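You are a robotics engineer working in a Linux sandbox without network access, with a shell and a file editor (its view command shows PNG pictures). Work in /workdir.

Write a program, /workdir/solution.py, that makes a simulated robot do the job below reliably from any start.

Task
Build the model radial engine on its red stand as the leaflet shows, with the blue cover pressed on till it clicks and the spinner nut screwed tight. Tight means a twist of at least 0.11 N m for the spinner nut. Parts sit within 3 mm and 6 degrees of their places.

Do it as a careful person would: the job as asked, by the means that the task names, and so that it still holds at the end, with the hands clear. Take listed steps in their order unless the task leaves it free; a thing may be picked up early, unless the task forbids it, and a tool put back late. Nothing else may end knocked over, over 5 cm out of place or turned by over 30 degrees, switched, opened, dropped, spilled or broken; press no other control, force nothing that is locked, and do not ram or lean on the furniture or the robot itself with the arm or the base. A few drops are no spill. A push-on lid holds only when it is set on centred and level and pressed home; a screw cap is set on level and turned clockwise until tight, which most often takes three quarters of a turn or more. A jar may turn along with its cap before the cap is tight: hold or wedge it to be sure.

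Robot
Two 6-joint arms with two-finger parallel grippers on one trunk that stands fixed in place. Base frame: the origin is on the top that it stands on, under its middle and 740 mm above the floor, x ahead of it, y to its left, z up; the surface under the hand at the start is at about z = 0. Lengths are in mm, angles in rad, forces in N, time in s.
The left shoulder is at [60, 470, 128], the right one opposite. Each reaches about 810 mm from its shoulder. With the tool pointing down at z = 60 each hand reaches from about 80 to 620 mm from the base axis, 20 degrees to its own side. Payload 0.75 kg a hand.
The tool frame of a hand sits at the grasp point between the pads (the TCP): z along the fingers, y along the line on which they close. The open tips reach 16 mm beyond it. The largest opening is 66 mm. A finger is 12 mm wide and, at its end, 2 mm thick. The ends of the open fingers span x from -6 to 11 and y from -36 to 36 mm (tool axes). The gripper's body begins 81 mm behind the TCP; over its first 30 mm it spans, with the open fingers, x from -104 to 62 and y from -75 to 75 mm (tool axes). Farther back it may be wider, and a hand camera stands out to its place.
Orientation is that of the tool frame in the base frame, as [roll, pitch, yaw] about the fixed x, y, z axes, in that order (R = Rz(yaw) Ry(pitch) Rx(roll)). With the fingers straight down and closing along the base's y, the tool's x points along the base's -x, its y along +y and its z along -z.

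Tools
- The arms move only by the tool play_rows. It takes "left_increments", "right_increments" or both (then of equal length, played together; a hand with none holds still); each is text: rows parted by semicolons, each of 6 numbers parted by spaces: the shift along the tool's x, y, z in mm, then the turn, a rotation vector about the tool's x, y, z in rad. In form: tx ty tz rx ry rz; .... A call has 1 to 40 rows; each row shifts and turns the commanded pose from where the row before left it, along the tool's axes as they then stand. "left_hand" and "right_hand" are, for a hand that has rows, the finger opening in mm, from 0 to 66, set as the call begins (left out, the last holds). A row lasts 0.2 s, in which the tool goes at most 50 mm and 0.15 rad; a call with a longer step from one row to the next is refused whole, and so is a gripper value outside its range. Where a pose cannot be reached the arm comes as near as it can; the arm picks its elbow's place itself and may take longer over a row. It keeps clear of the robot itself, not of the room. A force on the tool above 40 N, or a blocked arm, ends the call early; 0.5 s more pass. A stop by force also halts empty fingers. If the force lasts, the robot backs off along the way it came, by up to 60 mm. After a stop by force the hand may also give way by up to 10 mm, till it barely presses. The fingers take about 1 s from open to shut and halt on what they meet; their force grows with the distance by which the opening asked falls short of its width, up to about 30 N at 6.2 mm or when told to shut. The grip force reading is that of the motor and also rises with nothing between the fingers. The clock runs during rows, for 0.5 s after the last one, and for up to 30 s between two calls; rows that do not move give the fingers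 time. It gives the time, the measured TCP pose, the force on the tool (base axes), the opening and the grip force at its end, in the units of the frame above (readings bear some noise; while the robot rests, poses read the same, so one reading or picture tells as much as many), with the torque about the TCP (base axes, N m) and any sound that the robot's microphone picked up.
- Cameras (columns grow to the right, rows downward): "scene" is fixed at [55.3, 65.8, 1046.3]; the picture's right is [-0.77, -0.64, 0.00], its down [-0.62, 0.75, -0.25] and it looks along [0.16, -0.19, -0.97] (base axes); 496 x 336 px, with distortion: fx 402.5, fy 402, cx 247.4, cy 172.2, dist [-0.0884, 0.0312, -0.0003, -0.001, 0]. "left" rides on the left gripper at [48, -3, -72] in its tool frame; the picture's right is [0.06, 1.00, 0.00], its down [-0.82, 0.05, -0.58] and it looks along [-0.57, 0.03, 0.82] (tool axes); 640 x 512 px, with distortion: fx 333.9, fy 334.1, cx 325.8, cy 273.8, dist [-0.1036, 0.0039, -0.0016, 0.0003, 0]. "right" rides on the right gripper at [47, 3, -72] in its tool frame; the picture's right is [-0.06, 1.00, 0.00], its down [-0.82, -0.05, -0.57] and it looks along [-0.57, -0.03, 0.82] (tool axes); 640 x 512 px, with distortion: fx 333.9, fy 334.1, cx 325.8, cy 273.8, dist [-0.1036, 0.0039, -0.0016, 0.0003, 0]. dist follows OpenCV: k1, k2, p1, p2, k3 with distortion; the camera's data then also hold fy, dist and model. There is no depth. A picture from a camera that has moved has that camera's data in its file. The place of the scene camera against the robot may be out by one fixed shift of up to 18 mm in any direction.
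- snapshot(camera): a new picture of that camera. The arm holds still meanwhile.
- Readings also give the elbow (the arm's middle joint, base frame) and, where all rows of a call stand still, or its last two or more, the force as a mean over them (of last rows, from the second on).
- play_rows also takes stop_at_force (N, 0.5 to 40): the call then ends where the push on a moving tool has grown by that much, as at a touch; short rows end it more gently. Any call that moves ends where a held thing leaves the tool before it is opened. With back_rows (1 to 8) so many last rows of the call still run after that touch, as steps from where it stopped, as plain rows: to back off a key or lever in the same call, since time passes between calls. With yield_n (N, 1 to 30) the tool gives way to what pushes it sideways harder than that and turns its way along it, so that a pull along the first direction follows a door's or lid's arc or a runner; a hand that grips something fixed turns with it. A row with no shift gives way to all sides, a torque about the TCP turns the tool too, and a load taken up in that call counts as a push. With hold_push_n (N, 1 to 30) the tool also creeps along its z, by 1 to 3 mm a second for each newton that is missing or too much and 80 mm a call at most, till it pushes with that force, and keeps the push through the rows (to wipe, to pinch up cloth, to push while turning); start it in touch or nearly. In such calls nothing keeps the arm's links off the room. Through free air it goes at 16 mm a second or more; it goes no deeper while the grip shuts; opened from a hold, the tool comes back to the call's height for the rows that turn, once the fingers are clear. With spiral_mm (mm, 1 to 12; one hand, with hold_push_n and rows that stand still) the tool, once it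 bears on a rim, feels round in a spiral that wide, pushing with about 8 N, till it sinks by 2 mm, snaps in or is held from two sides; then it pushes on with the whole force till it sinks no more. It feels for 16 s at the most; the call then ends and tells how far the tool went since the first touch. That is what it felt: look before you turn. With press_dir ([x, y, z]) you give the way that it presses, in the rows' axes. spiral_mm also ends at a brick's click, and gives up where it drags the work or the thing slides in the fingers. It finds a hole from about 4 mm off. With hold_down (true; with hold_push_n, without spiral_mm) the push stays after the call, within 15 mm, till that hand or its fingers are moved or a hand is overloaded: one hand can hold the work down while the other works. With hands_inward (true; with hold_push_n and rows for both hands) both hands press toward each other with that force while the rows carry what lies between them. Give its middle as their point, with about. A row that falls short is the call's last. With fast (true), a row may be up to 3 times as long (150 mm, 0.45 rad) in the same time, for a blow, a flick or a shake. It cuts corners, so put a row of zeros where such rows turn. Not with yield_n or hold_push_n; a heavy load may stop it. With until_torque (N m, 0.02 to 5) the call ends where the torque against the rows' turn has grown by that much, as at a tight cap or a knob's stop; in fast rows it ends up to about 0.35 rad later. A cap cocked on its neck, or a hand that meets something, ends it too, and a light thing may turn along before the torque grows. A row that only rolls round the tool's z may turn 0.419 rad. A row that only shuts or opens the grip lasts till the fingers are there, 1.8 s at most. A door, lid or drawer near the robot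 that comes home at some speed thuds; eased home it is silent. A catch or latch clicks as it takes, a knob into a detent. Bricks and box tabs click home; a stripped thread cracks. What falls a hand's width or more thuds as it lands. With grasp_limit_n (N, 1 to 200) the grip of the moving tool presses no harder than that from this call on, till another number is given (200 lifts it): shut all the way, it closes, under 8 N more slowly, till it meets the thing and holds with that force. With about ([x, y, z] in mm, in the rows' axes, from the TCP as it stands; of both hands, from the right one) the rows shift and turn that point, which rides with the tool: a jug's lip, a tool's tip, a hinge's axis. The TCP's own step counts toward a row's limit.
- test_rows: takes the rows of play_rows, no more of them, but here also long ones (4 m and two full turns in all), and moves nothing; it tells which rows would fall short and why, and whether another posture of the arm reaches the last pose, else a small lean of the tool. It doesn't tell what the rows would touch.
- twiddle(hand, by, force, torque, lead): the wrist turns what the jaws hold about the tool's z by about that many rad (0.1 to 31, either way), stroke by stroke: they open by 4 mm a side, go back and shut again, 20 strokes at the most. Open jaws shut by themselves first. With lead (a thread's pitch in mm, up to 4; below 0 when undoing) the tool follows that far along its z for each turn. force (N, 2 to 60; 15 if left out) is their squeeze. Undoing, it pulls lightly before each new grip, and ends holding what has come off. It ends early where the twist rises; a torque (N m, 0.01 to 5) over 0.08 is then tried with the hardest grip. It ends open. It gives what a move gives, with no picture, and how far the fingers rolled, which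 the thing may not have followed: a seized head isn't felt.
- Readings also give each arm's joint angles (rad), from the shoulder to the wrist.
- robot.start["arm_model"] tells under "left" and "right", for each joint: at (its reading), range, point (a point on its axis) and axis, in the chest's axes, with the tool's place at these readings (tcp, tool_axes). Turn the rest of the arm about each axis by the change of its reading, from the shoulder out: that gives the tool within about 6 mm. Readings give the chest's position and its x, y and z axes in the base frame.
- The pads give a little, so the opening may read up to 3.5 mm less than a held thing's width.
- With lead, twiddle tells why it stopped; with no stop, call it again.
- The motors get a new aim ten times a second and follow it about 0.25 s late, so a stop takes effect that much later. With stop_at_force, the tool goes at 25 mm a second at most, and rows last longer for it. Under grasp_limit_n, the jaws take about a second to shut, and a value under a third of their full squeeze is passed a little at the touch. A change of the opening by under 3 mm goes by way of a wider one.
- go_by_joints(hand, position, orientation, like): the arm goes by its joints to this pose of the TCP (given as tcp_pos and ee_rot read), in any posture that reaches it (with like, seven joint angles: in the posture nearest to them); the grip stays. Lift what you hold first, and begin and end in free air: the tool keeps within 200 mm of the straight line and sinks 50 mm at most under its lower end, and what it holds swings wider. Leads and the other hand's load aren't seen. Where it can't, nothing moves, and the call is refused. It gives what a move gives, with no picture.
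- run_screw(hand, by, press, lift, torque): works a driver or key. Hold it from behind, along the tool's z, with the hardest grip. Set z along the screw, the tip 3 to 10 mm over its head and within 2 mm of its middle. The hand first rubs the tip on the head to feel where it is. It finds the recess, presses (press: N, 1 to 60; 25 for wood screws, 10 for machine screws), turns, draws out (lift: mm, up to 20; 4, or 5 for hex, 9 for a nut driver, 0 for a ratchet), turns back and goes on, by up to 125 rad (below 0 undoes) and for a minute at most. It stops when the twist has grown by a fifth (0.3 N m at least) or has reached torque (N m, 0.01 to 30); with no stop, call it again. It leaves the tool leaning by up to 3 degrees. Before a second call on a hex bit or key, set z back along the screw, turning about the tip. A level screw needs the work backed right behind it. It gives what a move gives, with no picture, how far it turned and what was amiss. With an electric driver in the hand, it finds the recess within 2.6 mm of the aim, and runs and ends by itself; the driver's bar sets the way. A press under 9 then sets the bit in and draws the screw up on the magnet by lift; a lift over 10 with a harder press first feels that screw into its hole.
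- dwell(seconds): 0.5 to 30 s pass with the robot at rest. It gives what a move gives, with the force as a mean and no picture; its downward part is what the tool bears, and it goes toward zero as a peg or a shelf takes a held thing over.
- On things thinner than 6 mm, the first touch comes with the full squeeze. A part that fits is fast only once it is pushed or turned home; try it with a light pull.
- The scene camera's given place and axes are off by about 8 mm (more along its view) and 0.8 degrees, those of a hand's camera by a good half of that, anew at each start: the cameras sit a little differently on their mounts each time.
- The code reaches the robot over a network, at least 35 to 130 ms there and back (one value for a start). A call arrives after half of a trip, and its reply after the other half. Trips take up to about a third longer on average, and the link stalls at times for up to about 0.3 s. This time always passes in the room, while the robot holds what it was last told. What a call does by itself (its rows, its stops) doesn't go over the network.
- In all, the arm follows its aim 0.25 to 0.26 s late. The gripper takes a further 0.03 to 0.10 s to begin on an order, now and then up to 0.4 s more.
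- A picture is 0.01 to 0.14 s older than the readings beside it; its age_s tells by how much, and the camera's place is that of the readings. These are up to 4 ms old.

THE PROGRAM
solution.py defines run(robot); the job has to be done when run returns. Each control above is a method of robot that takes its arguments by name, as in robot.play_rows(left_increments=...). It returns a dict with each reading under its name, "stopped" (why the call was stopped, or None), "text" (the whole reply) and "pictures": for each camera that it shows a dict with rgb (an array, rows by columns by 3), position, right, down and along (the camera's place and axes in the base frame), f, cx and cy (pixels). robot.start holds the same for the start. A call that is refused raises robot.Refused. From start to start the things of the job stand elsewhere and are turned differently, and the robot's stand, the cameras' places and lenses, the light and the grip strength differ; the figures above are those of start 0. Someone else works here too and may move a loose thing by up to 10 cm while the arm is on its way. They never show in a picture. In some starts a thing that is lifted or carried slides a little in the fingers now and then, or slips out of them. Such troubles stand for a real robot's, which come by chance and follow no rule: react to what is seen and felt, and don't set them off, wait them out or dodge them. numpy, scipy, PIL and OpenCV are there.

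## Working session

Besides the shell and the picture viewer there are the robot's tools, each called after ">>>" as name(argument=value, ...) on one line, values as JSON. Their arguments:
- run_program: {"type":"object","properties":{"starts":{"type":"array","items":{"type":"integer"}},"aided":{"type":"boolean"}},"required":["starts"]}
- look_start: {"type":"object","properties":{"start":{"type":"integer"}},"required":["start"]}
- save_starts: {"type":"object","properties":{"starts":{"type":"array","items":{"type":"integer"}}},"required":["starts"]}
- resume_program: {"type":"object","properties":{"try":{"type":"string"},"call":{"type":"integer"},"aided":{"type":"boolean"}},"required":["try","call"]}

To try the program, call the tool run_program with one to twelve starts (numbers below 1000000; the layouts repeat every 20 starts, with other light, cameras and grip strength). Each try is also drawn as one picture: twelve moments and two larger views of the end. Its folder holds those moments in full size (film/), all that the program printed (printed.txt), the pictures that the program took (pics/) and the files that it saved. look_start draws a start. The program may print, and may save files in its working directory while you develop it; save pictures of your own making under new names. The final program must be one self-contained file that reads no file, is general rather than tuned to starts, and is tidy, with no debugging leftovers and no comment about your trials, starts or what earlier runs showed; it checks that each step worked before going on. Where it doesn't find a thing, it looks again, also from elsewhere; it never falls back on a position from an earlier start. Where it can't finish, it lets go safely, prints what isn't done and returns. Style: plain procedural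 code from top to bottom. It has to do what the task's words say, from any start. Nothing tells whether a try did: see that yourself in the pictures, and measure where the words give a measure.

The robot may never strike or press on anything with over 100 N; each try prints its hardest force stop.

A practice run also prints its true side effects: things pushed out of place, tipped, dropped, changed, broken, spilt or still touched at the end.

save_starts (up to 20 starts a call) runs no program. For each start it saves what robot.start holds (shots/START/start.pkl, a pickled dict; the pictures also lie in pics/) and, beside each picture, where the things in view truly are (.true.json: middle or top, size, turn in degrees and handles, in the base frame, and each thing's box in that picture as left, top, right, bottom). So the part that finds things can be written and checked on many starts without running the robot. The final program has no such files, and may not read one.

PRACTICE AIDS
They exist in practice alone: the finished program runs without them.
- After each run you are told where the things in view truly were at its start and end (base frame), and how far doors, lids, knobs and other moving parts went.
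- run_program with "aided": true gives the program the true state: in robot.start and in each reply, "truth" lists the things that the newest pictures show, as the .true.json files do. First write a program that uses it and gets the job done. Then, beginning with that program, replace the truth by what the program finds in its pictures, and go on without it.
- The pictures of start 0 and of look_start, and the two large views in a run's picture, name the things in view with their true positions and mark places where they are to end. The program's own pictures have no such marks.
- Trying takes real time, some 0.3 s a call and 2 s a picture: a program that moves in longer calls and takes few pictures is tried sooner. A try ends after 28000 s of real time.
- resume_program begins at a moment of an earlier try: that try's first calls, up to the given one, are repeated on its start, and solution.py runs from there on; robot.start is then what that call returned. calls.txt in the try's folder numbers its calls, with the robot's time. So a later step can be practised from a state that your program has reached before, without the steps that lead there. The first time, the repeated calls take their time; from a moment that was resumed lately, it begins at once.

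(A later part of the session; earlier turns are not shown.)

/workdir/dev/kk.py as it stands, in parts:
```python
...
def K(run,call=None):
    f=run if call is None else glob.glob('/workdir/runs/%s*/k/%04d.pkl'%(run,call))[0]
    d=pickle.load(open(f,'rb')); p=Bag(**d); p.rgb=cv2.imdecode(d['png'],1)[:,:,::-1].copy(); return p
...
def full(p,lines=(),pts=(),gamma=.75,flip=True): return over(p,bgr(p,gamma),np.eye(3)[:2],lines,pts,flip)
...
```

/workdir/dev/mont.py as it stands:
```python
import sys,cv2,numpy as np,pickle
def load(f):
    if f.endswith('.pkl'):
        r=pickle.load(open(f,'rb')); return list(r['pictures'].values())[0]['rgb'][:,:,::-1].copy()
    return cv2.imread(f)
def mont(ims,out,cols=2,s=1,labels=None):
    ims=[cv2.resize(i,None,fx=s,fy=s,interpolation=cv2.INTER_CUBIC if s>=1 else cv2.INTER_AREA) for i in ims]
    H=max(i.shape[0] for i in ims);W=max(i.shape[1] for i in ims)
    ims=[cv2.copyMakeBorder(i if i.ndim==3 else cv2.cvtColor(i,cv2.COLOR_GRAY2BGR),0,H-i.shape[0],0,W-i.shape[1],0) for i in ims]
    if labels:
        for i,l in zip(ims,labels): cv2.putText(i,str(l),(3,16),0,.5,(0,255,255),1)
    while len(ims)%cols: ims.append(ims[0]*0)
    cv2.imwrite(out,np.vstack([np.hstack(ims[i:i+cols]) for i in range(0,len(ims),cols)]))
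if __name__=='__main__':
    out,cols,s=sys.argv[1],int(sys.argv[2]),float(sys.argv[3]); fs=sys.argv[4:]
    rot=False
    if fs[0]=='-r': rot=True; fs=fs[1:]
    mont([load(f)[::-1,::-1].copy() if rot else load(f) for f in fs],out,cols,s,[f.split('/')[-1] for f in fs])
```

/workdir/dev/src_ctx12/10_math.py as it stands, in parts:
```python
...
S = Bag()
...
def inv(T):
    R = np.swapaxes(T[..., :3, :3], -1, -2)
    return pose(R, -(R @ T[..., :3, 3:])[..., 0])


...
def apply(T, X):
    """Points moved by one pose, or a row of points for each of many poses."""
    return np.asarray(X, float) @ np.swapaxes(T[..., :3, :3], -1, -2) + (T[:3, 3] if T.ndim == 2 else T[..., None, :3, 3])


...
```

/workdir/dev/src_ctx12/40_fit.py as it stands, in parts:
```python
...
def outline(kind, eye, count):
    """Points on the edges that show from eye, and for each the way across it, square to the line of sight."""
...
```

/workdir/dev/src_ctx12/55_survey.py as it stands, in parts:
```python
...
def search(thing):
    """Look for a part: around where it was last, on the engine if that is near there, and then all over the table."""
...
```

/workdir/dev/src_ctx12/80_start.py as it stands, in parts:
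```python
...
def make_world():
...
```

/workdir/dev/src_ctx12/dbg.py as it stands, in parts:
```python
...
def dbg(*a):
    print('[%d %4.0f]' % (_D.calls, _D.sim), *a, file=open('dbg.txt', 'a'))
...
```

```bash
cd /workdir; sed -n '/STATE exhaust/,$p' runs/039_start235/dbg.txt | grep -v "by arm\|lined\|over gate\|  engine\|at grip" | cut -c1-165 | head -90
```

```text
[45   71] STATE exhaust 0 cpu 12
[45   71] MOVE right exhaust ring (28.5 -195.9 17.7 | -0.0 0.0 1.0) seat 0.3 grip (3.1 -58.2 14.8 | 10.0 -0.0 -0.0)
[48   91]    place exhaust ring (28.0 -196.7 17.1 | -0.1 0.1 165.7) moved (-0.5 -0.8 -0.6 | -0.1 0.1 -0.3) 0.70 0.92 
[54   98]    unsettled [-0.15 -0.16 -2.44  0.17  0.06  0.06]
[55  100]    shut 9.2 26.3
[59  105]    in hand  (-0.7 -0.3 -0.9 | 0.4 0.3 0.7) 0.72 0.85 [0.67 0.67] w 9.2 
[63  117]    in hand  (-0.7 -0.3 -0.5 | 0.9 0.4 0.8) 0.71 0.89 [0.67 0.67] w 9.2 
[66  124]    in hand  (-0.7 -0.4 -0.0 | 1.1 0.4 0.9) 0.58 0.81 [0.52 0.53] w 9.2 
[66  124]    WIDE (0.1 0.6 0.3 | 0.0 0.0 -0.3) (0.1 0.6 0.3 | 0.0 0.0 -0.4) 0.34 0.34
[83  140]    in hand  (-0.8 -0.8 0.1 | 1.8 0.4 0.9) 0.60 0.78 [0.53 0.55] w 9.2 
[83  140]    WIDE (0.2 0.6 0.3 | -0.0 -0.0 -0.4) (0.1 0.6 0.3 | -0.0 -0.0 -0.4) 0.35 0.35
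[83  140]    gate 6 [-0.37 -0.16  1.87]
[84  142]    down [ 0.3   0.   -2.14]
[89  148]    WIDE (0.4 0.2 0.3 | -0.1 -0.0 -0.4) (0.4 0.3 0.4 | -0.0 -0.0 0.4) 0.37 0.39
[89  148]    ON exhaust ring (0.2 0.4 -1.0 | 0.0 0.0 2.3) 0.60 0.82 [0.55] 
[89  148] STATE cylinder 0 cpu 19
[89  148] MOVE left finned cylinder (-43.2 105.1 23.0 | -0.0 -0.0 156.3) seat 0.3 grip (-4.9 0.0 11.0 | 0.0 -0.0 0.0)
[93  163]    place finned cylinder (-43.2 105.1 23.1 | 0.1 0.3 156.2) moved (0.0 0.0 0.1 | 0.1 0.3 -0.1) 0.66 0.89 
[98  170]    shut 22.2 26.2
[102  175]    in hand  (0.4 0.2 -0.4 | -1.0 1.2 -0.2) 0.54 0.76 [0.48 0.48] w 22.2 
[106  187]    in hand  (-0.2 0.2 -0.2 | -0.0 -0.5 0.2) 0.53 0.88 [0.5  0.51] w 22.2 
[119  199]    in hand  (0.5 0.1 -0.2 | 0.3 1.7 0.2) 0.54 0.90 [0.51 0.51] w 22.2 
[119  199]    gate 18.5 [-0.92  0.3  15.76]
[120  202]    down [-0.34 -0.05  1.31]
[125  208]    ON finned cylinder (-0.5 -0.2 0.6 | -0.1 3.4 0.1) 0.63 0.90 [0.6  0.37] 
[125  208] STATE cylinder 1 cpu 25
[125  208] MOVE left finned cylinder (114.6 303.3 12.0 | 0.0 -0.0 -156.1) seat 0.1 grip (-3.4 0.0 10.5 | 0.0 8.0 0.0)
[128  219]    place finned cylinder (114.3 302.9 11.8 | -0.1 0.2 -156.2) moved (-0.3 -0.4 -0.2 | -0.1 0.2 -0.1) 0.61 0.86 
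[134  227]    shut 22.2 25.9
[138  232]    in hand  (-0.2 -0.0 -0.4 | 1.3 -0.2 0.7) 0.54 0.79 [0.48 0.49] w 22.2 
[142  243]    in hand  (0.3 0.1 -0.5 | -0.6 1.5 0.0) 0.56 0.93 [0.54 0.54] w 22.2 
[149  252]    in hand SLID (-0.1 0.1 0.2 | 5.9 1.2 0.7) 0.55 0.93 [0.34 0.53] w 22.1 
[149  252]    gate 18.5 [ 0.52 -0.24 12.29]
[150  254]    STUCK [ 0.54 -0.68  8.46]
[152  255]    in hand  (0.1 -0.0 0.1 | 0.3 4.4 0.4) 0.52 0.92 [0.5  0.51] w 22.1 
[154  259]    down [ 0.19 -0.36  1.  ]
[159  265]    ON finned cylinder (-0.1 0.0 -0.8 | 0.2 3.3 0.1) 0.65 0.94 [0.63 0.35] 
[159  265] STATE cylinder 6 cpu 31
[159  265] MOVE right finned cylinder (-201.8 29.4 12.0 | 0.0 0.0 -63.7) seat 0.6 grip (-3.4 -1.8 10.3 | 9.9 8.1 1.4)
[163  277]    place finned cylinder (-201.9 29.4 11.6 | -0.3 -0.0 -63.7) moved (-0.1 -0.1 -0.4 | -0.3 -0.0 0.1) 0.64 0.91 
[167  284]    shut 21.9 25.9
[171  289]    in hand  (-0.3 0.0 0.3 | 0.4 -0.1 0.4) 0.50 0.84 [0.45 0.46] w 21.9 
[174  296]    in hand  (-0.2 0.0 0.2 | 0.5 0.2 0.5) 0.53 0.92 [0.51 0.51] w 21.8 
[188  310]    in hand  (0.0 -0.0 -0.1 | 0.8 0.8 0.4) 0.53 0.91 [0.5  0.51] w 21.9 
[188  310]    gate 18.5 [-0.06 -0.18 10.09]
[189  312]    down [0.27 0.01 1.12]
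[194  318]    ON finned cylinder (-0.3 0.5 -1.3 | 0.2 3.4 0.0) 0.63 0.94 [0.61 0.35] 
[194  318] STATE cylinder 2 cpu 36
[194  318] MOVE left finned cylinder (-14.7 319.2 12.0 | -0.0 0.0 -161.2) seat 0.1 grip (-3.4 0.0 10.5 | 0.0 8.0 0.0)
[198  330]    place finned cylinder (-14.6 319.4 12.4 | -0.0 0.4 -161.1) moved (0.2 0.1 0.4 | -0.0 0.4 0.1) 0.62 0.87 
[203  336]    unsettled [ 0.27 -0.48 -0.19  0.51 -0.4  -0.09]
[204  338]    shut 22.2 26.0
[208  343]    in hand  (-0.5 0.0 -0.0 | 0.3 0.1 0.1) 0.55 0.81 [0.49 0.5 ] w 22.2 
[212  356]    in hand SLID (4.0 -0.4 7.6 | 3.3 19.7 6.3) 0.20 0.68 [0.1  0.17] w 21.8 
[216  360]    unsettled [-1.08  1.06 -2.83 -0.05  0.65 -0.25]
[224  368]    in hand SLID (8.0 -0.0 12.7 | -5.2 36.8 -7.4) 0.24 0.84 [0.09 0.22] w 21.8 
[224  368]    gate 18.5 [-0.37  0.98 11.47]
[225  371]    STUCK [-0.39  0.26 10.7 ]
[227  372]    in hand SLID (5.2 -1.0 8.6 | 2.8 18.6 3.4) 0.20 0.75 [0.1  0.17] w 21.8 
[229  375]    STUCK [ 0.01 -0.33 10.32]
[231  376]    in hand SLID (3.3 0.1 11.5 | 8.0 43.6 -3.2) 0.33 0.84 [0.1 0.3] w 21.8 
[231  376] TROUBLE the finned cylinder has slid too far in the fingers 
[236  394]    in hand SLID (-4.9 -0.1 2.7 | 5.2 6.6 -2.1) 0.56 0.89 [0.23 0.52] w 21.8 
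[243  404]    place finned cylinder (11.0 119.3 23.3 | 0.0 0.5 -179.8) moved (0.4 -0.2 0.3 | 0.0 0.5 0.1) 0.61 0.55 
[244  406] MOVE left finned cylinder (11.0 119.3 23.0 | 0.0 0.0 -179.8) seat 0.1 grip (-3.4 0.0 10.5 | 0.0 8.0 0.0)
[247  411]    place finned cylinder (10.5 119.2 23.4 | -0.1 0.8 -179.8) moved (-0.6 -0.1 0.4 | -0.1 0.8 0.0) 0.64 0.82 
[253  419]    shut 22.2 25.5
[257  424]    in hand  (0.0 0.0 -0.4 | 0.3 0.9 0.8) 0.53 0.79 [0.47 0.47] w 22.2 
[261  438]    in hand  (-0.0 0.2 -0.3 | -1.1 0.8 0.1) 0.58 0.91 [0.55 0.55] w 22.2 
[269  446]    in hand  (0.3 0.2 -0.6 | -1.2 1.6 -0.0) 0.60 0.90 [0.57 0.57] w 22.2 
[269  446]    gate 18.5 [-0.33 -0.18 14.6 ]
[270  449]    down [ 0.14 -0.19  1.5 ]
[275  455]    ON finned cylinder (-0.0 -0.3 0.2 | -0.5 2.4 -0.1) 0.66 0.94 [0.64 0.64] 
[275  455] STATE cylinder 5 cpu 43
[275  455] MOVE left finned cylinder (-201.8 115.5 12.0 | -0.0 -0.0 -109.3) seat 1.3 grip (-4.9 -1.9 10.8 | 10.0 -0.0 -0.0)
[278  464]    place finned cylinder (-195.6 115.6 12.0 | 0.9 -0.2 -109.0) moved (6.2 0.1 -0.0 | 0.9 -0.2 0.4) 0.02 0.04 
[278  464] TROUBLE the finned cylinder is not where it was 
[287  477]   spot finned cylinder [-235.65  200.18   23.09] 0.64 0.66 0.79 (-233.4 202.2 11.8 | 0.2 -0.8 -108.4)
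[287  477] MOVE left finned cylinder (-233.4 202.2 12.0 | 0.0 0.0 -108.4) seat 0.4 grip (-4.9 0.0 11.0 | 0.0 -0.0 0.0)
[290  484]    place finned cylinder (-233.7 202.2 12.3 | -0.2 -0.4 -108.4) moved (-0.3 -0.1 0.3 | -0.2 -0.4 -0.0) 0.67 0.86 
[294  490]    shut 22.2 26.1
[298  495]    in hand  (-0.2 0.1 0.0 | 0.2 -0.2 0.3) 0.49 0.77 [0.43 0.45] w 22.2 
[301  502]    in hand  (-0.2 0.1 0.0 | -0.8 -0.1 0.4) 0.51 0.80 [0.46 0.47] w 22.2 
[305  505]    unsettled [ 0.08  0.02 -0.69 -0.84 -0.19 -0.08]
[309  510]    in hand  (0.3 0.1 -0.4 | -1.2 0.8 0.2) 0.53 0.84 [0.49 0.5 ] w 22.2 
[309  510]    gate 18.5 [ 0.03  0.85 12.33]
[310  513]    STUCK [0.23 0.22 7.15]
[312  514]    in hand  (0.3 0.1 -0.4 | -1.3 1.0 0.2) 0.53 0.84 [0.49 0.49] w 22.2 
[314  517]    STUCK [ 0.01 -0.03  6.42]
[316  518]    in hand  (0.2 0.1 -0.4 | -1.3 1.1 0.1) 0.56 0.84 [0.51 0.51] w 22.2 
```

```bash
cd /workdir; cat > /tmp/g.py <<'E'
exec(open('/workdir/dev/kk.py').read())
make_world()
ims=[];cs=[208,212,224,231,236,275,309,312]
for c in cs:
    p=K('039_start235',c); held=[d for d in p.after if d['held']]
    P=[]
    if held:
        T=held[0]['pose']; X,_=outline(S.kinds.cylinder,apply(inv(T),p.camera[:3,3]),300); P=[apply(T,X)]
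    ims.append(full(p,pts=P)[100:,60:580])
mont(ims,'/workdir/v/a.png',4,.72,cs)
E
./py /tmp/g.py
```

```text
(no output)
```

View /workdir/v/a.png

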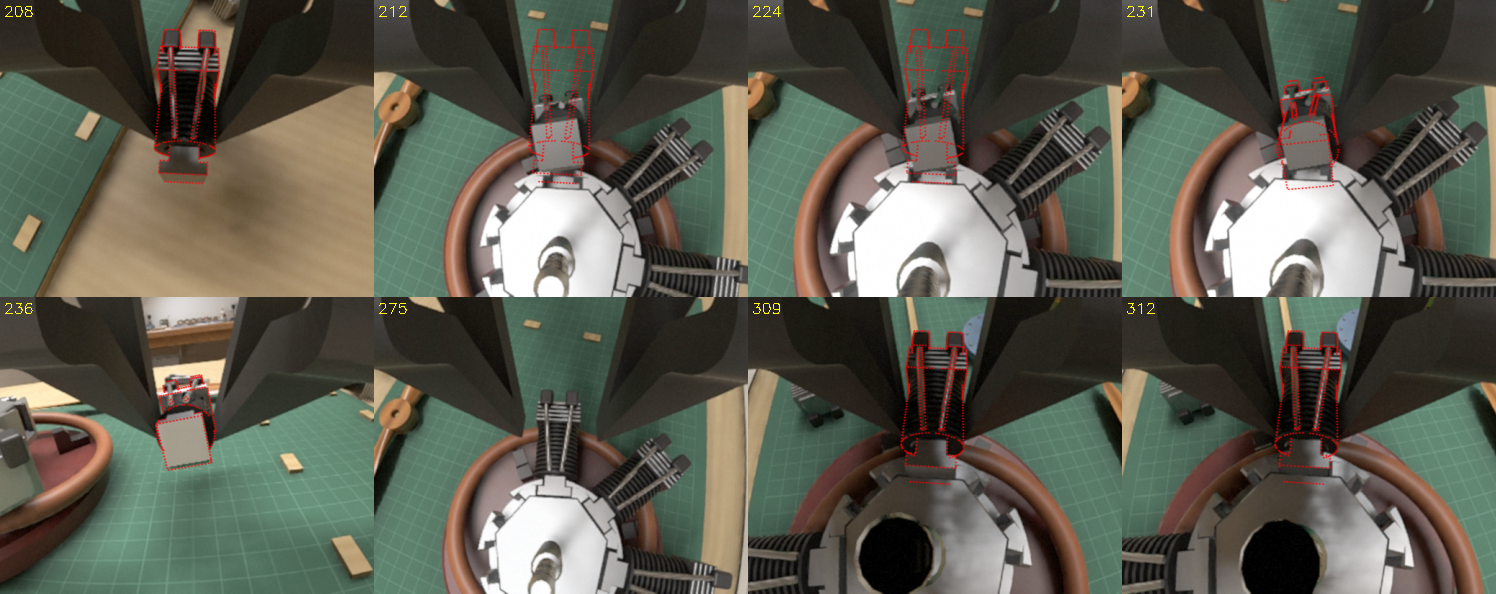

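```bash
cd /workdir; awk -F'[][ ]+' '$2>=262 && $2<=440' runs/039_start237/dbg.txt | grep "MOVE\|place\|spot\|TROUBLE\|shut\|SLID\|STATE" | cut -c1-150 | sed 's/finned cylinder//'; cat > /tmp/g.py <<'E'
import glob,re,numpy as np,collections
M=collections.defaultdict(list); P=collections.defaultdict(list)
for f in sorted(glob.glob('/workdir/runs/03[0-9]_*/dbg.txt')):
    kind=None
    for l in open(f):
        m=re.search(r'MOVE \w+ (\w+ \w+)',l)
        if m: kind=m[1]
        m=re.search(r'^\[(\d+).*in hand.*\) ([\d.]+) ([\d.]+) \[',l)
        if m: M[kind].append((float(m[2]),float(m[3]),f[14:17]+'_'+f.split('start')[1][:3]+':'+m[1]))
for k,v in M.items():
    v.sort(); a=np.array([x[0] for x in v]); print(k,len(v),np.percentile(a,[1,5,50]).round(2),' '.join('%.2f/%.2f@%s'%x for x in v[:7]))
E
python3 /tmp/g.py
```

```text
[271  454] STATE cylinder 5 cpu 54
[271  454] MOVE left  (43.9 249.4 23.0 | -0.0 -0.0 140.6) park (40.0 120.0 23.0 | 0.0 0.0 -150.0) 4.0 grip (-11.1 0.0 11.0 | 0.0 0.0 18
[274  464]    place  (44.1 249.0 22.5 | -1.7 0.2 140.5) moved (0.3 -0.4 -0.5 | -1.7 0.2 -0.2) 0.65 0.93 
[280  472]    shut 22.2 23.7
[287  482]    in hand SLID (-1.7 0.2 2.9 | -0.5 -2.6 0.8) 0.53 0.90 [0.46 0.51] w 22.2 
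[295  493]    place  (45.6 125.5 23.1 | -0.4 -0.1 -177.0) moved (4.2 7.7 0.1 | -0.3 -0.2 -26.9) 0.44 0.82 
[295  493] MOVE left  (45.6 125.5 23.0 | -0.0 -0.0 -177.0) park (40.0 120.0 23.0 | 0.0 0.0 -150.0) 3.3 grip (-4.9 0.0 11.0 | 0.0 -0.0 0
[298  502]    place  (42.0 127.3 23.1 | 0.8 2.0 -175.4) moved (-3.7 1.8 0.1 | 0.8 2.0 1.6) 0.41 0.79 
[298  502] TROUBLE the  is not where it was 
[304  508]   spot  [ 54.78 118.81  37.39] 0.63 0.61 0.88 (57.8 118.1 22.6 | 0.8 -0.1 58.3)
[304  508]   spot  [ 32.78 126.81  37.39] 0.59 0.52 0.90 (31.5 127.5 31.7 | 45.3 -111.1 -122.9)
[304  508] MOVE left  (57.8 118.1 23.0 | 0.0 -0.0 58.3) park (40.0 120.0 23.0 | 0.0 0.0 -150.0) 3.3 grip (-4.9 0.0 11.0 | 0.0 -0.0 0.0)
[307  519]    place  (57.8 118.3 23.1 | 0.1 1.1 58.3) moved (-0.0 0.1 0.1 | 0.1 1.1 0.0) 0.66 0.88 
[313  527]    shut 22.2 23.9
[317  532]    in hand SLID (-1.1 0.3 -0.6 | 0.3 0.0 -0.7) 0.59 0.85 [0.45 0.55] w 22.2 
[328  553]    place  (43.8 108.1 23.9 | -1.0 2.0 -133.8) moved (2.4 -9.7 0.9 | -0.7 2.1 16.1) 0.49 0.82 
[328  553] MOVE left  (43.9 108.1 23.0 | -0.0 0.0 -133.8) park (40.0 120.0 23.0 | 0.0 0.0 -150.0) 3.3 grip (-4.9 0.0 11.0 | 0.0 -0.0 0.
[331  557]    place  (44.1 108.1 24.5 | 0.8 3.2 -134.4) moved (0.3 0.0 1.5 | 0.8 3.2 -0.6) 0.44 0.86 
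[335  563]    shut 22.2 23.9
[349  580]    place  (36.3 117.6 24.2 | -5.5 -0.3 -151.1) moved (-5.2 -1.6 1.2 | -5.5 -0.4 -0.9) 0.45 0.83 
[349  580] MOVE right  (36.3 117.8 23.0 | -0.0 -0.0 -151.0) seat 1.3 grip (-0.7 0.0 8.8 | 0.0 24.0 0.0)
[353  595]    place  (36.8 116.9 22.3 | -1.6 2.3 -149.4) moved (0.4 -0.9 -0.7 | -1.6 2.4 1.6) 0.31 0.86 
[353  595] TROUBLE the  is not where it was 
[361  611]   spot  [-75.22 150.81  37.39] 0.70 0.68 0.87 (-74.0 152.9 23.4 | -0.7 -0.2 -90.1)
[361  611]   spot  [ 14.78 148.81  37.39] 0.55 0.63 0.88 (23.7 145.3 23.8 | 30.2 -109.2 -107.3)
[361  611]   spot  [ 26.78 114.81  37.39] 0.54 0.56 0.86 (35.3 119.3 23.3 | -29.6 113.1 -112.1)
[361  611] MOVE right  (-74.0 152.9 23.0 | -0.0 0.0 -90.1) seat 7.6 grip (-0.7 0.0 8.8 | 0.0 24.0 0.0)
[365  624]    place  (-74.2 153.0 23.2 | -0.3 0.7 -90.1) moved (-0.2 0.1 0.2 | -0.3 0.7 -0.0) 0.60 0.89 
[371  632]    shut 22.2 24.2
[399  665] STATE cylinder 3 cpu 72
[399  665] MOVE left  (-73.9 152.9 23.0 | 0.0 0.0 -89.9) seat 7.1 grip (-3.4 0.0 10.5 | 0.0 8.0 0.0)
[403  676]    place  (-73.4 153.6 23.8 | -3.4 0.4 -89.8) moved (0.6 0.7 0.8 | -3.4 0.4 0.1) 0.32 0.05 
[403  676] TROUBLE the  is not where it was 
[412  687]   spot  [ 30.78 112.81  37.39] 0.54 0.61 0.91 (35.5 118.7 23.3 | -29.1 110.7 -113.8)
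[412  687]   spot  [ 14.78 148.81  37.39] 0.53 0.63 0.91 (23.6 145.2 23.9 | 30.4 -109.7 -106.6)
[412  687] MOVE left  (-74.0 153.1 23.0 | 0.0 0.0 -89.9) seat 0.1 grip (-3.4 0.0 10.5 | 0.0 8.0 0.0)
[415  694]    place  (-75.3 154.0 23.9 | -0.9 3.5 -88.3) moved (-1.2 0.8 0.9 | -0.8 3.5 1.6) 0.28 0.05 
[415  694] TROUBLE the  is not where it was 
[424  705]   spot  [ 30.78 112.81  37.39] 0.54 0.65 0.86 (35.3 119.1 23.3 | -29.4 112.0 -112.3)
[424  705]   spot  [ 16.78 144.81  37.39] 0.52 0.63 0.86 (23.5 145.2 23.7 | 30.2 -109.7 -106.6)
[424  705] MOVE left  (35.3 119.1 23.2 | -27.8 111.6 -111.6) park (-80.0 120.0 23.2 | -29.6 -110.4 110.4) 8.0 grip (0.0 -16.1 -2.6 | 83
[427  715]    place  (34.8 119.4 24.0 | -28.8 108.5 -108.4) moved (-0.4 0.3 0.8 | 0.6 -2.1 3.8) 0.55 0.89 
[434  724]    shut 55.3 24.2
exhaust ring 210 [0.53 0.57 0.68] 0.51/0.73@032_163:70 0.53/0.73@031_154:71 0.53/0.73@039_245:69 0.54/0.76@031_158:64 0.55/0.74@032_174:69 0.55/0.74@035_216:69 0.55/0.74@039_236:70
finned cylinder 1404 [0.44 0.49 0.55] 0.00/0.42@032_164:187 0.00/0.82@035_218:103 0.20/0.68@039_235:212 0.20/0.75@039_235:227 0.24/0.84@039_235:224 0.33/0.84@039_235:231 0.38/0.78@039_237:342
blue cover 269 [0.49 0.52 0.6 ] 0.45/0.90@038_153:354 0.48/0.72@031_158:491 0.48/0.79@031_156:495 0.49/0.65@031_156:509 0.50/0.65@031_156:498 0.50/0.68@031_158:501 0.50/0.78@031_158:458
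ignition ring 193 [0.48 0.55 0.64] 0.46/0.80@035_220:416 0.47/0.75@035_220:423 0.48/0.92@035_220:413 0.49/0.79@030_144:531 0.52/0.83@032_163:364 0.53/0.84@031_156:548 0.53/0.88@032_163:361
gear housing 265 [0.51 0.55 0.64] 0.48/0.86@035_214:512 0.49/0.86@030_141:377 0.51/0.66@030_148:361 0.51/0.81@032_172:427 0.52/0.76@039_233:387 0.52/0.77@035_214:515 0.52/0.86@030_146:356
wooden propeller 145 [0.49 0.54 0.6 ] 0.49/0.67@035_217:546 0.49/0.74@035_214:692 0.50/0.71@035_217:533 0.52/0.72@035_217:530 0.52/0.75@035_214:700 0.52/0.81@030_146:397 0.52/0.84@039_232:495
hub spacer 147 [0.36 0.54 0.61] 0.23/0.98@031_154:530 0.28/0.96@031_154:534 0.46/0.85@030_146:452 0.49/0.79@030_141:454 0.53/0.75@032_164:672 0.53/0.95@030_140:533 0.54/0.84@030_150:463
spinner nut 145 [0.36 0.49 0.64] 0.26/0.99@035_217:656 0.29/0.87@035_217:653 0.44/0.90@035_220:619 0.45/0.94@035_220:608 0.48/0.96@035_217:739 0.49/0.88@039_233:499 0.49/0.90@030_145:495
```

```bash
cd /workdir; grep -B3 -A4 "^\[187 .*in hand" runs/032_start164/dbg.txt | cut -c1-150;  grep -B3 -A4 "^\[103 .*in hand" runs/035_start218/dbg.txt | cut -c1-150; cat src/30_camera.py | sed -n '/^def snapshot/,$p' | head -70
```

```text
[184  317]    engine (0.3 0.5 0.3 | -0.1 0.1 -0.1) 0.43 169 grid [ 0.65 -0.45  0.28 -0.02  0.1   0.1 ]
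[184  317]    gate 18.5 [-1.79  2.69 13.67]
[185  320]    STUCK [-1.33  1.84  7.94]
[187  321]    in hand  (0.0 0.0 0.0 | -0.0 0.0 -0.0) 0.00 0.42 [0. 0.] w 22.0 T:+1 -3 -2 z64 y-51 t1 E0 0 0
[187  321]    engine (0.5 0.8 0.4 | 0.0 0.0 -0.4) 0.41 161 grid [ 0.7  -0.3   0.63 -0.02  0.11  0.03]
[189  324]    STUCK [-0.84  1.19  7.45]
[191  326]    in hand SLID (-4.3 -0.3 -1.4 | -4.5 15.6 0.8) 0.58 0.48 [0.36 0.41] w 22.0 T:-0 +1 -6 z65 y-51 t4 E1 -1 0
[191  326]    engine (0.6 0.7 0.8 | -0.0 0.0 -1.0) 0.41 154 grid [ 0.48 -0.12  0.82  0.11  0.1   0.08]
[100  184]    engine (0.4 0.3 0.0 | -0.1 -0.0 -0.0) 0.50 197 grid [ 0.1  -0.28 -0.01  0.09  0.02 -0.03]
[100  184]    gate 18.5 [-1.79 -0.13 14.28]
[101  187]    STUCK [-1.21 -0.16  3.51]
[103  188]    in hand  (0.2 -0.1 -0.4 | -0.6 1.7 -0.8) 0.00 0.82 [0. 0.] w 22.0 T:+2 +0 -1 z61 y-1 t2 E0 0 0
[103  188]    engine (0.5 0.3 0.0 | -0.0 -0.0 -0.1) 0.39 194 grid [-0.11 -0.6  -0.23  0.08 -0.03  0.02]
[105  191]    down [-1.3  -0.43  2.99]
[110  197]    engine (0.4 0.2 -0.2 | -0.1 -0.0 0.0) 0.62 209 grid [-0.19 -0.1  -0.25 -0.01 -0.03 -0.05]
[110  197]    ON finned cylinder (-0.6 -0.3 0.5 | 0.2 3.4 -0.2) 0.66 0.91 [0.63 0.4 ] T:+1 -0 -1 z59 y0 t2 E0 0 0
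def snapshot(arm):
    """A picture of a hand's camera, placed by the arm's model."""
    call('dwell', seconds=.5)
    picture = call('snapshot', camera=arm.name)['pictures'][arm.name]
    pic = Bag(rgb=np.uint8(picture['rgb']), K=arm.lens.K, dist=arm.lens.dist, q=arm.q, width=arm.width)
    place_by_model(arm, pic)
    keep(arm, pic)  # DBG
    return pic


def place_by_model(arm, pic):
    arm.drift = np.zeros(6)
    pic.camera, pic.mount, pic.free = tool_at(arm, pic.q) @ arm.mount, arm.mount, past_fingers(arm, pic.width)


def place_by_grid(arm, pic):
    """Correct a picture's camera pose by the grid, and with it the arm's model nearby."""
    fit = camera_from_grid(pic, False)
    if fit:
        d = difference(fit.camera, pic.camera)
        d = np.linalg.solve(fit.weight + np.diag(1 / np.array([1, 1, 1, .004, .004, .004]) ** 2), fit.weight @ d)
        pic.grid = np.r_[d[:3], d[3:] / DEG]  # DBG
        if norm(d[:3]) < 4.5 and norm(d[3:]) < 1.5 * DEG:
            pic.camera = nudged(pic.camera, d)
            arm.drift = np.clip(joints_for(arm, pic.camera @ inv(arm.mount)) - pic.q, -.06, .06)


def look(arm):
    pic = snapshot(arm)
    place_by_grid(arm, pic)
    develop(arm, pic)
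    return pic
```

```bash
cd /workdir; wc -l src/*.py; cat build.sh; cat src/50_find.py
```

```text
   165 src/10_math.py
   183 src/15_shapes.py
   217 src/20_motion.py
   141 src/25_world.py
   182 src/30_camera.py
   102 src/40_fit.py
   245 src/50_find.py
   218 src/55_survey.py
   232 src/60_plan.py
   325 src/70_handle.py
   166 src/75_nut.py
    35 src/80_start.py
    37 src/90_run.py
    78 src/dbg.py
  2326 total
#!/bin/bash
# build.sh main.py ... -> debug build with those files; build.sh final -> clean build
cd /workdir/src
if [ "$1" = final ]; then cat [0-9]*.py | grep -v '# DBG' > ../solution.py
else cat [0-9]*.py dbg.py "$@" > ../solution.py; fi
python3 -m py_compile ../solution.py && wc -l ../solution.py


# ---------------------------------------------------------------- finding the parts

MAT_COLOUR = np.float32([62, 95, 76])
COLOURS = dict(  # log of red over green, of blue over green and of brightness: middle, then spread
    mat=[(-.41, -.22, 4.2), (.07, .05, .4)], table=[(.15, -.29, 4.95), (.04, .05, .35)], blue=[(-.15, .12, 4.6), (.08, .06, .5)],
    grey=[(.02, -.04, 4.8), (.05, .06, .45)], black=[(.03, -.08, 3.3), (.12, .1, .45)], brass=[(.15, -1.2, 4.2), (.17, .4, .8)],
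    orange=[(.46, -.48, 4.5), (.08, .15, .35)], red=[(.55, -.08, 4.1), (.15, .06, .4)])
LOOKS = dict(steel=dict(grey=1, black=.6, table=.1, mat=.1), shiny=dict(grey=1, black=.8, table=.8, mat=.8), black=dict(black=1, grey=.75),
             blue=dict(blue=1, grey=.2), red=dict(red=1),
             brass=dict(brass=1, grey=.25, orange=.2), copper=dict(orange=1, red=.3), wood=dict(orange=1, brass=.3, red=.2))


def develop(arm, pic):
    """Even out the camera's colour cast by the mat's green, and name the colour of each pixel."""
    pic.tones = cv2.GaussianBlur(np.float32(pic.rgb), (0, 0), .6) * np.float32(MAT_COLOUR / arm.green)
    del pic.rgb
    r, g, b = cv2.split(np.log(cv2.GaussianBlur(pic.tones, (0, 0), .7) + 3))
    features = r - g, b - g, (r + g + b) / 3
    cost = [3.5 * np.log1p(sum(((f - m) / s) ** 2 for f, m, s in zip(features, *colour)) / 4) + np.log(np.prod(colour[1])).item()
            for colour in COLOURS.values()]
    pic.names = np.uint8(np.where(pic.free > 0, np.argmin(cost, 0), len(COLOURS)))


def colour_at(pic, X):
    """The index into COLOURS of what shows at each point; one beyond the last where nothing does."""
    u, v = np.moveaxis(np.int32(project(pic, X) + 1.5) - 1, -1, 0)
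    rows, columns = pic.names.shape
    inside = (u >= 0) & (u < columns) & (v >= 0) & (v < rows)
    return np.where(inside, pic.names[v * inside, u * inside], len(COLOURS))


def likeness(paints, unseen):
    return np.array([[LOOKS[paint].get(name, 0) for name in COLOURS] + [unseen] for paint in paints], np.float32)


def colour_match(kind, T, pictures, count=150):
    """For each pose in T: how much of the shape's face has its own colours in the pictures."""
    pick = slice(0, None, len(kind.skin) // count + 1)
    X, normals = apply(T, kind.skin[pick]), kind.normals[pick] @ np.swapaxes(T[..., :3, :3], -1, -2)
    table, total, weights = likeness(kind.paints[pick], .3), 0, 0
    for pic in pictures:
        to, names = pic.camera[:3, 3] - X, colour_at(pic, X)
        weight = np.maximum(np.sum(normals * to, -1), 0) / norm(to) ** 3 * np.where(names < len(COLOURS), 1, .3)
        total, weights = total + np.sum(weight * table[np.arange(len(table)), names], -1), weights + weight.sum(-1)
    return total / weights


def ground_height(X):
    return np.where(off_board(X) < 0, MAT, 0.)


def rested(kind, T):
    """The pose that a shape comes to when it is let down at T onto table and board."""
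    points = np.vstack([kind.skin[::len(kind.skin) // 200 + 1], kind.corners]) - kind.middle
    T = T @ shift(*kind.middle)
    tips = np.c_[np.zeros((9, 3)), np.vstack([np.zeros(3), circle(2.5 * DEG, 0, 8)])]
    for _ in range(18):
        options = nudged(T, tips)
        X = apply(options, points)
        options[:, 2, 3] += (ground_height(X) - X[..., 2]).max(1)
        best = np.argmin(options[:, 2, 3] + .05 * (np.arange(9) > 0))
        T = options[best]
        if best == 0:
            break
    return T @ shift(*-kind.middle)


def best_views(pictures, X, count=3):
    """The pictures that show the points X best."""
    def merit(pic):
        to = pic.camera[:3, 3] - X.mean(0)
        return np.mean(colour_at(pic, X) < len(COLOURS)) ** 2 * unit(to)[2] / norm(to)

    ranked = sorted(pictures, key=merit, reverse=True)[:count]
    return [pic for pic in ranked if merit(pic) > max(.4 * merit(ranked[0]), 5e-4)]


def spots_for(kind, pictures, places, cell=2.):
    """Where the pictures, laid flat, show a patch of this kind's colour and outline: position and heading, best first."""
    low, high = places.min(0) - kind.radius, places.max(0) + kind.radius
    X = np.stack(np.meshgrid(np.arange(low[0], high[0], cell), np.arange(low[1], high[1], cell), [0.], indexing='ij'), -1)[:, :, 0]
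    plain = kind.paints != 'shiny'
    top = kind.skin[plain & (kind.normals[:, 2] > .5)]
    X[..., 2] = ground_height(X) * 1.3 + np.median(top[:, 2]) - kind.skin[:, 2].min()
    table, total, weights = likeness(set(kind.paints[plain]), 0).max(0), 0, 1e-6
    for pic in pictures:
        to, names = pic.camera[:3, 3] - X, colour_at(pic, X)
        weight = (names < len(COLOURS)) * unit(to)[..., 2] ** 4 / norm(to) ** 2 * 1e5
        total, weights = total + weight * table[names], weights + weight
    flat = np.float32(total / (weights + .03))
    half, headings, scores = int(kind.radius / cell) + 6, np.arange(kind.headings) * np.pi / kind.headings, []
    for angle in headings:
        patch = np.zeros((2 * half + 1,) * 2, np.uint8)
        patch[tuple(np.int32(apply(turn(z=angle), kind.skin[plain & (kind.normals[:, 2] > -.5)] - kind.middle)[:, :2] / cell + half + .5).T)] = 1
        patch = cv2.morphologyEx(patch, cv2.MORPH_CLOSE, np.ones((2, 2)))
        halo = cv2.dilate(patch, np.ones((11, 11))) - cv2.dilate(patch, np.ones((3, 3)))
        scores.append(cv2.filter2D(flat, -1, patch / patch.sum() - halo / halo.sum()))
    score = np.max(scores, 0)
    peaks = np.argwhere((score == cv2.dilate(score, np.ones((13, 13)))) & (score > .1))
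    spots = [Bag(at=X[i, j], heading=headings[np.argmax([s[i, j] for s in scores])], score=score[i, j]) for i, j in peaks]
    return sorted((s for s in spots if norm(places[:, :2] - s.at[:2]).min() < 30), key=lambda s: -s.score)


def levelled(kind, T):
    """T laid flat if it nearly is, and on the ground if it nearly is; also whether it lies flat."""
    ups = np.array([T[:3, :3] @ lie[2, :3] for lie in kind.lies + kind.odd_lies])
    best = np.argmax(ups[:, 2])
    up, flat = ups[best], ups[best, 2] > np.cos((6 if best < len(kind.lies) else 10) * DEG)
    if flat:
        T = nudged(T @ shift(*kind.middle), np.r_[0, 0, 0, np.cross(up, UP)]) @ shift(*-kind.middle)
    X = apply(T, np.vstack([kind.skin, kind.corners]))
    gap = above_ground(X).min()
    return shift(z=-gap * (abs(gap) < 3.5)) @ T, flat


def judged(thing, T, pictures, prior, stages=(7, 4, 2.5)):
    fit = fit_shape(thing, T, pictures, prior, stages)
    fit.colour = colour_match(thing.kind, fit.pose, pictures, 400)
    fit.score = fit.match * fit.colour ** .5
    fit.good = fit.match > (.33 if {'shiny', 'brass'} & set(thing.kind.paints) else .42) and fit.colour > .42
    return fit


def pose_at(thing, spot, pictures, lies):
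    """The best fit of a thing near a spot, whichever way it lies."""
    kind, fits = thing.kind, []
    for lie in lies:
        T = shift(*spot.at) @ turn(z=spot.heading) @ lie @ shift(*-kind.middle)
        for size in (1, .4):
            T = rested(kind, T)
            jolts = RANDOM.normal(size=(200, 6)) * [4, 4, 0, 0, 0, 5 / kind.radius] * size
            jolts[:, 2] = RANDOM.choice([0, 7], 200) * (off_board(spot.at) < 0)
            options = nudged(T, jolts)
            T = options[np.argsort(colour_match(kind, options, pictures))[-8:]].mean(0)
            T[:3, :3] = Rotation.from_matrix(T[:3, :3]).as_matrix()
        sway = 12 if kind.headings > 1 else 6
        fit = judged(thing, T, pictures, near(T, 4, (sway, sway, 10)))
        sunk = -above_ground(apply(fit.pose, kind.corners)).min()
        fit.score -= .02 * max(sunk - 2, 0) + .01 * max(-sunk - 10, 0)
        fits.append(fit)
    return max(fits, key=lambda fit: fit.score)


def blank_engine(pic):
    """Take the colours of the engine and its parts out of a picture, lest they pass for a loose part's."""
    for thing in S.things:
        if thing.pose is not None and on_stand(thing):
            X = apply(thing.pose, thing.kind.skin)
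            X = X[(X[:, 2] > STAND_TOP + 20) & (apply(inv(pic.camera), X)[:, 2] > 30)]
            if len(X):
                cv2.fillConvexPoly(pic.names, cv2.convexHull(np.int32(project(pic, X))), len(COLOURS))


def find(things, pictures, places, odd=False):
    """Give poses to lost things of one kind, as far as the pictures show such things at places not yet taken."""
    kind, fits = things[0].kind, []
    core = circle(56.5 * (kind is S.kinds.exhaust), 0, 4)
    spots = [s for s in spots_for(kind, pictures, places)
             if off_furniture(s.at, S.arms[0].stand) > 3 and off_things(s.at + core).max() > 2 and norm(s.at[:2]) > 60]
    for spot in spots[:len(things) + 3]:
        views = best_views(pictures, spot.at + kind.skin[::50] - kind.middle)
        if views and spot.score > .3:
            fit = pose_at(things[0], spot, views, kind.lies + kind.odd_lies * odd)
            dbg('  spot', kind.name, spot.at, '%.2f %.2f %.2f' % (spot.score, fit.match, fit.colour), told(fit.pose))  # DBG
            fits += [(fit.score * spot.score, fit.pose)] * int(fit.good)
    things = list(things)
    for _, T in sorted(fits, key=lambda fit: -fit[0]):
        if things and np.mean(off_things(apply(T, kind.skin)) < -1) < .05:
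            things.pop().pose = levelled(kind, T)[0]


def find_on_engine(thing, pictures):
    """Give a pose to a lost thing that has come to lie on the engine or against it, if the pictures show it there."""
    kind, count = thing.kind, 6000
    lies, centred = np.array(kind.lies + kind.odd_lies), shift(*-kind.middle)
    levers = norm(np.cross((kind.corners - kind.middle)[:, None], np.eye(3))).max(0)

    def jolted(T, mm):
        return T @ nudged(np.eye(4), RANDOM.normal(size=(len(T), 6)) * mm / np.r_[1, 1, 1, levers])

    reach = STAND_RADIUS + kind.radius / 3
    T = nudged(lies[RANDOM.integers(len(lies), size=count)], RANDOM.uniform(-np.pi, np.pi, (count, 1)) * np.eye(6)[5])
    T = shift(z=65) @ nudged(T, RANDOM.uniform(-1, 1, (count, 6)) * [reach, reach, 45, .6, .6, 0])
    for mm in (8, 6, 4, 2.5, 1.5, 1):
        X = apply(T @ centred, kind.skin[::len(kind.skin) // 60])
        gaps, slant = off_things(X), np.arccos(np.clip((T[:, 2, :3] @ lies[:, 2, :3].T).max(1), -1, 1))
        merit = (colour_match(kind, T @ centred, pictures, 60) - .2 * slant - .01 * np.maximum(gaps.min(1) - 3, 0)
                 - 2 * np.mean(np.minimum(gaps, above_ground(X)) < -1, 1))
        best = T[np.argsort(-merit)[:200]]
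        T = np.vstack([best, jolted(np.repeat(best, 10, 0), mm)])
    starts = best[:60:5] @ centred
    for _ in range(3):
        fit = max((judged(thing, U, pictures, near(U, 5, 15)) for U in starts), key=lambda fit: fit.score)
        starts = jolted(np.array([fit.pose @ inv(centred)] * 8), np.linspace(0, 4, 8)[:, None]) @ centred
    dbg('  on engine', kind.name, told(fit.pose), '%.2f %.2f' % (fit.match, fit.colour), truth_near(kind, fit.pose))  # DBG
    if fit.good and fit.score > .46 and np.mean(off_things(apply(fit.pose, kind.skin)) < -1) < .05:
        thing.pose = fit.pose


def edge_match(thing, T, pic, blur):
    """For each pose in T, all near the thing's own: how well its outline lies on edges that are within blur pixels."""
    X, across = outline(thing.kind, apply(inv(thing.pose), pic.camera[:3, 3]), 90)
    shown = unobstructed(pic, apply(thing.pose, X), thing, S.things)
    if shown.sum() < 8:
        return np.ones(len(T))
    uv = project(pic, apply(T, X[shown]))
    step = blur * unit(project(pic, apply(T, (X + .1 * across)[shown])) - uv)
    inner, outer = sample(pic.tones, uv - step), sample(pic.tones, uv + step)
    change = norm(outer - inner) / ((inner + outer).mean(-1) / 2 + 20) * (np.minimum(inner, outer).max(-1) > 0)
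    return np.mean(change / (change + .3), -1)


def refit(thing, pic, mm, degrees, axes=np.eye(4), pivot=None):
    """The best fit in one picture near the pose that the thing is thought to have. It may have shifted by about
    mm along the given axes, and turned by about degrees round a pivot in its own frame."""
    pivot = shift(*(thing.kind.middle if pivot is None else pivot))
    prior = near(thing.pose @ pivot, mm, degrees, axes)
    scale = np.r_[np.broadcast_to(mm, 3), np.broadcast_to(degrees, 3) * DEG]

    def jolted(d):
        return nudged(thing.pose @ pivot, ((d * scale).reshape(-1, 2, 3) @ axes[:3, :3].T).reshape(-1, 6)) @ inv(pivot)

    jolts = RANDOM.normal(size=(900, 6)) * RANDOM.uniform(.4, 1.6, (900, 1))
    for blur, size in ((4, .35), (3, .2), (2, 0)):
        T = jolted(jolts)
        merit = edge_match(thing, T, pic, blur) * colour_match(thing.kind, T, [pic], 80) - .001 * norm(jolts) ** 2
        best = jolts[np.argsort(-merit)]
        jolts = np.vstack([best[:30], np.repeat(best[:30], 15, 0) + RANDOM.normal(size=(450, 6)) * size])
    starts = [np.zeros(6)]
    for d in best[:60]:
        if len(starts) < 5 and norm(np.array(starts) - d).min() > .8:
            starts.append(d)

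    def best_fit(poses):
        fits = [judged(thing, T, [pic], lambda U: prior(U @ pivot), (5, 3.5, 2.5)) for T in poses]
        return max(fits, key=lambda fit: fit.score - .002 * np.sum(prior(fit.pose @ pivot) ** 2))

    fit = best_fit(jolted(np.array(starts)))
    if fit.points:
        per_mm = np.repeat([1, 1 / thing.kind.radius], 3)
        vague = np.linalg.eigh(fit.weight * np.outer(per_mm, per_mm))[1].T[:2] * per_mm
        fit = best_fit(nudged(fit.pose, np.array([(0, 0), (2, 0), (-2, 0), (0, 1.5), (0, -1.5)]) @ vague))
    return fit
```

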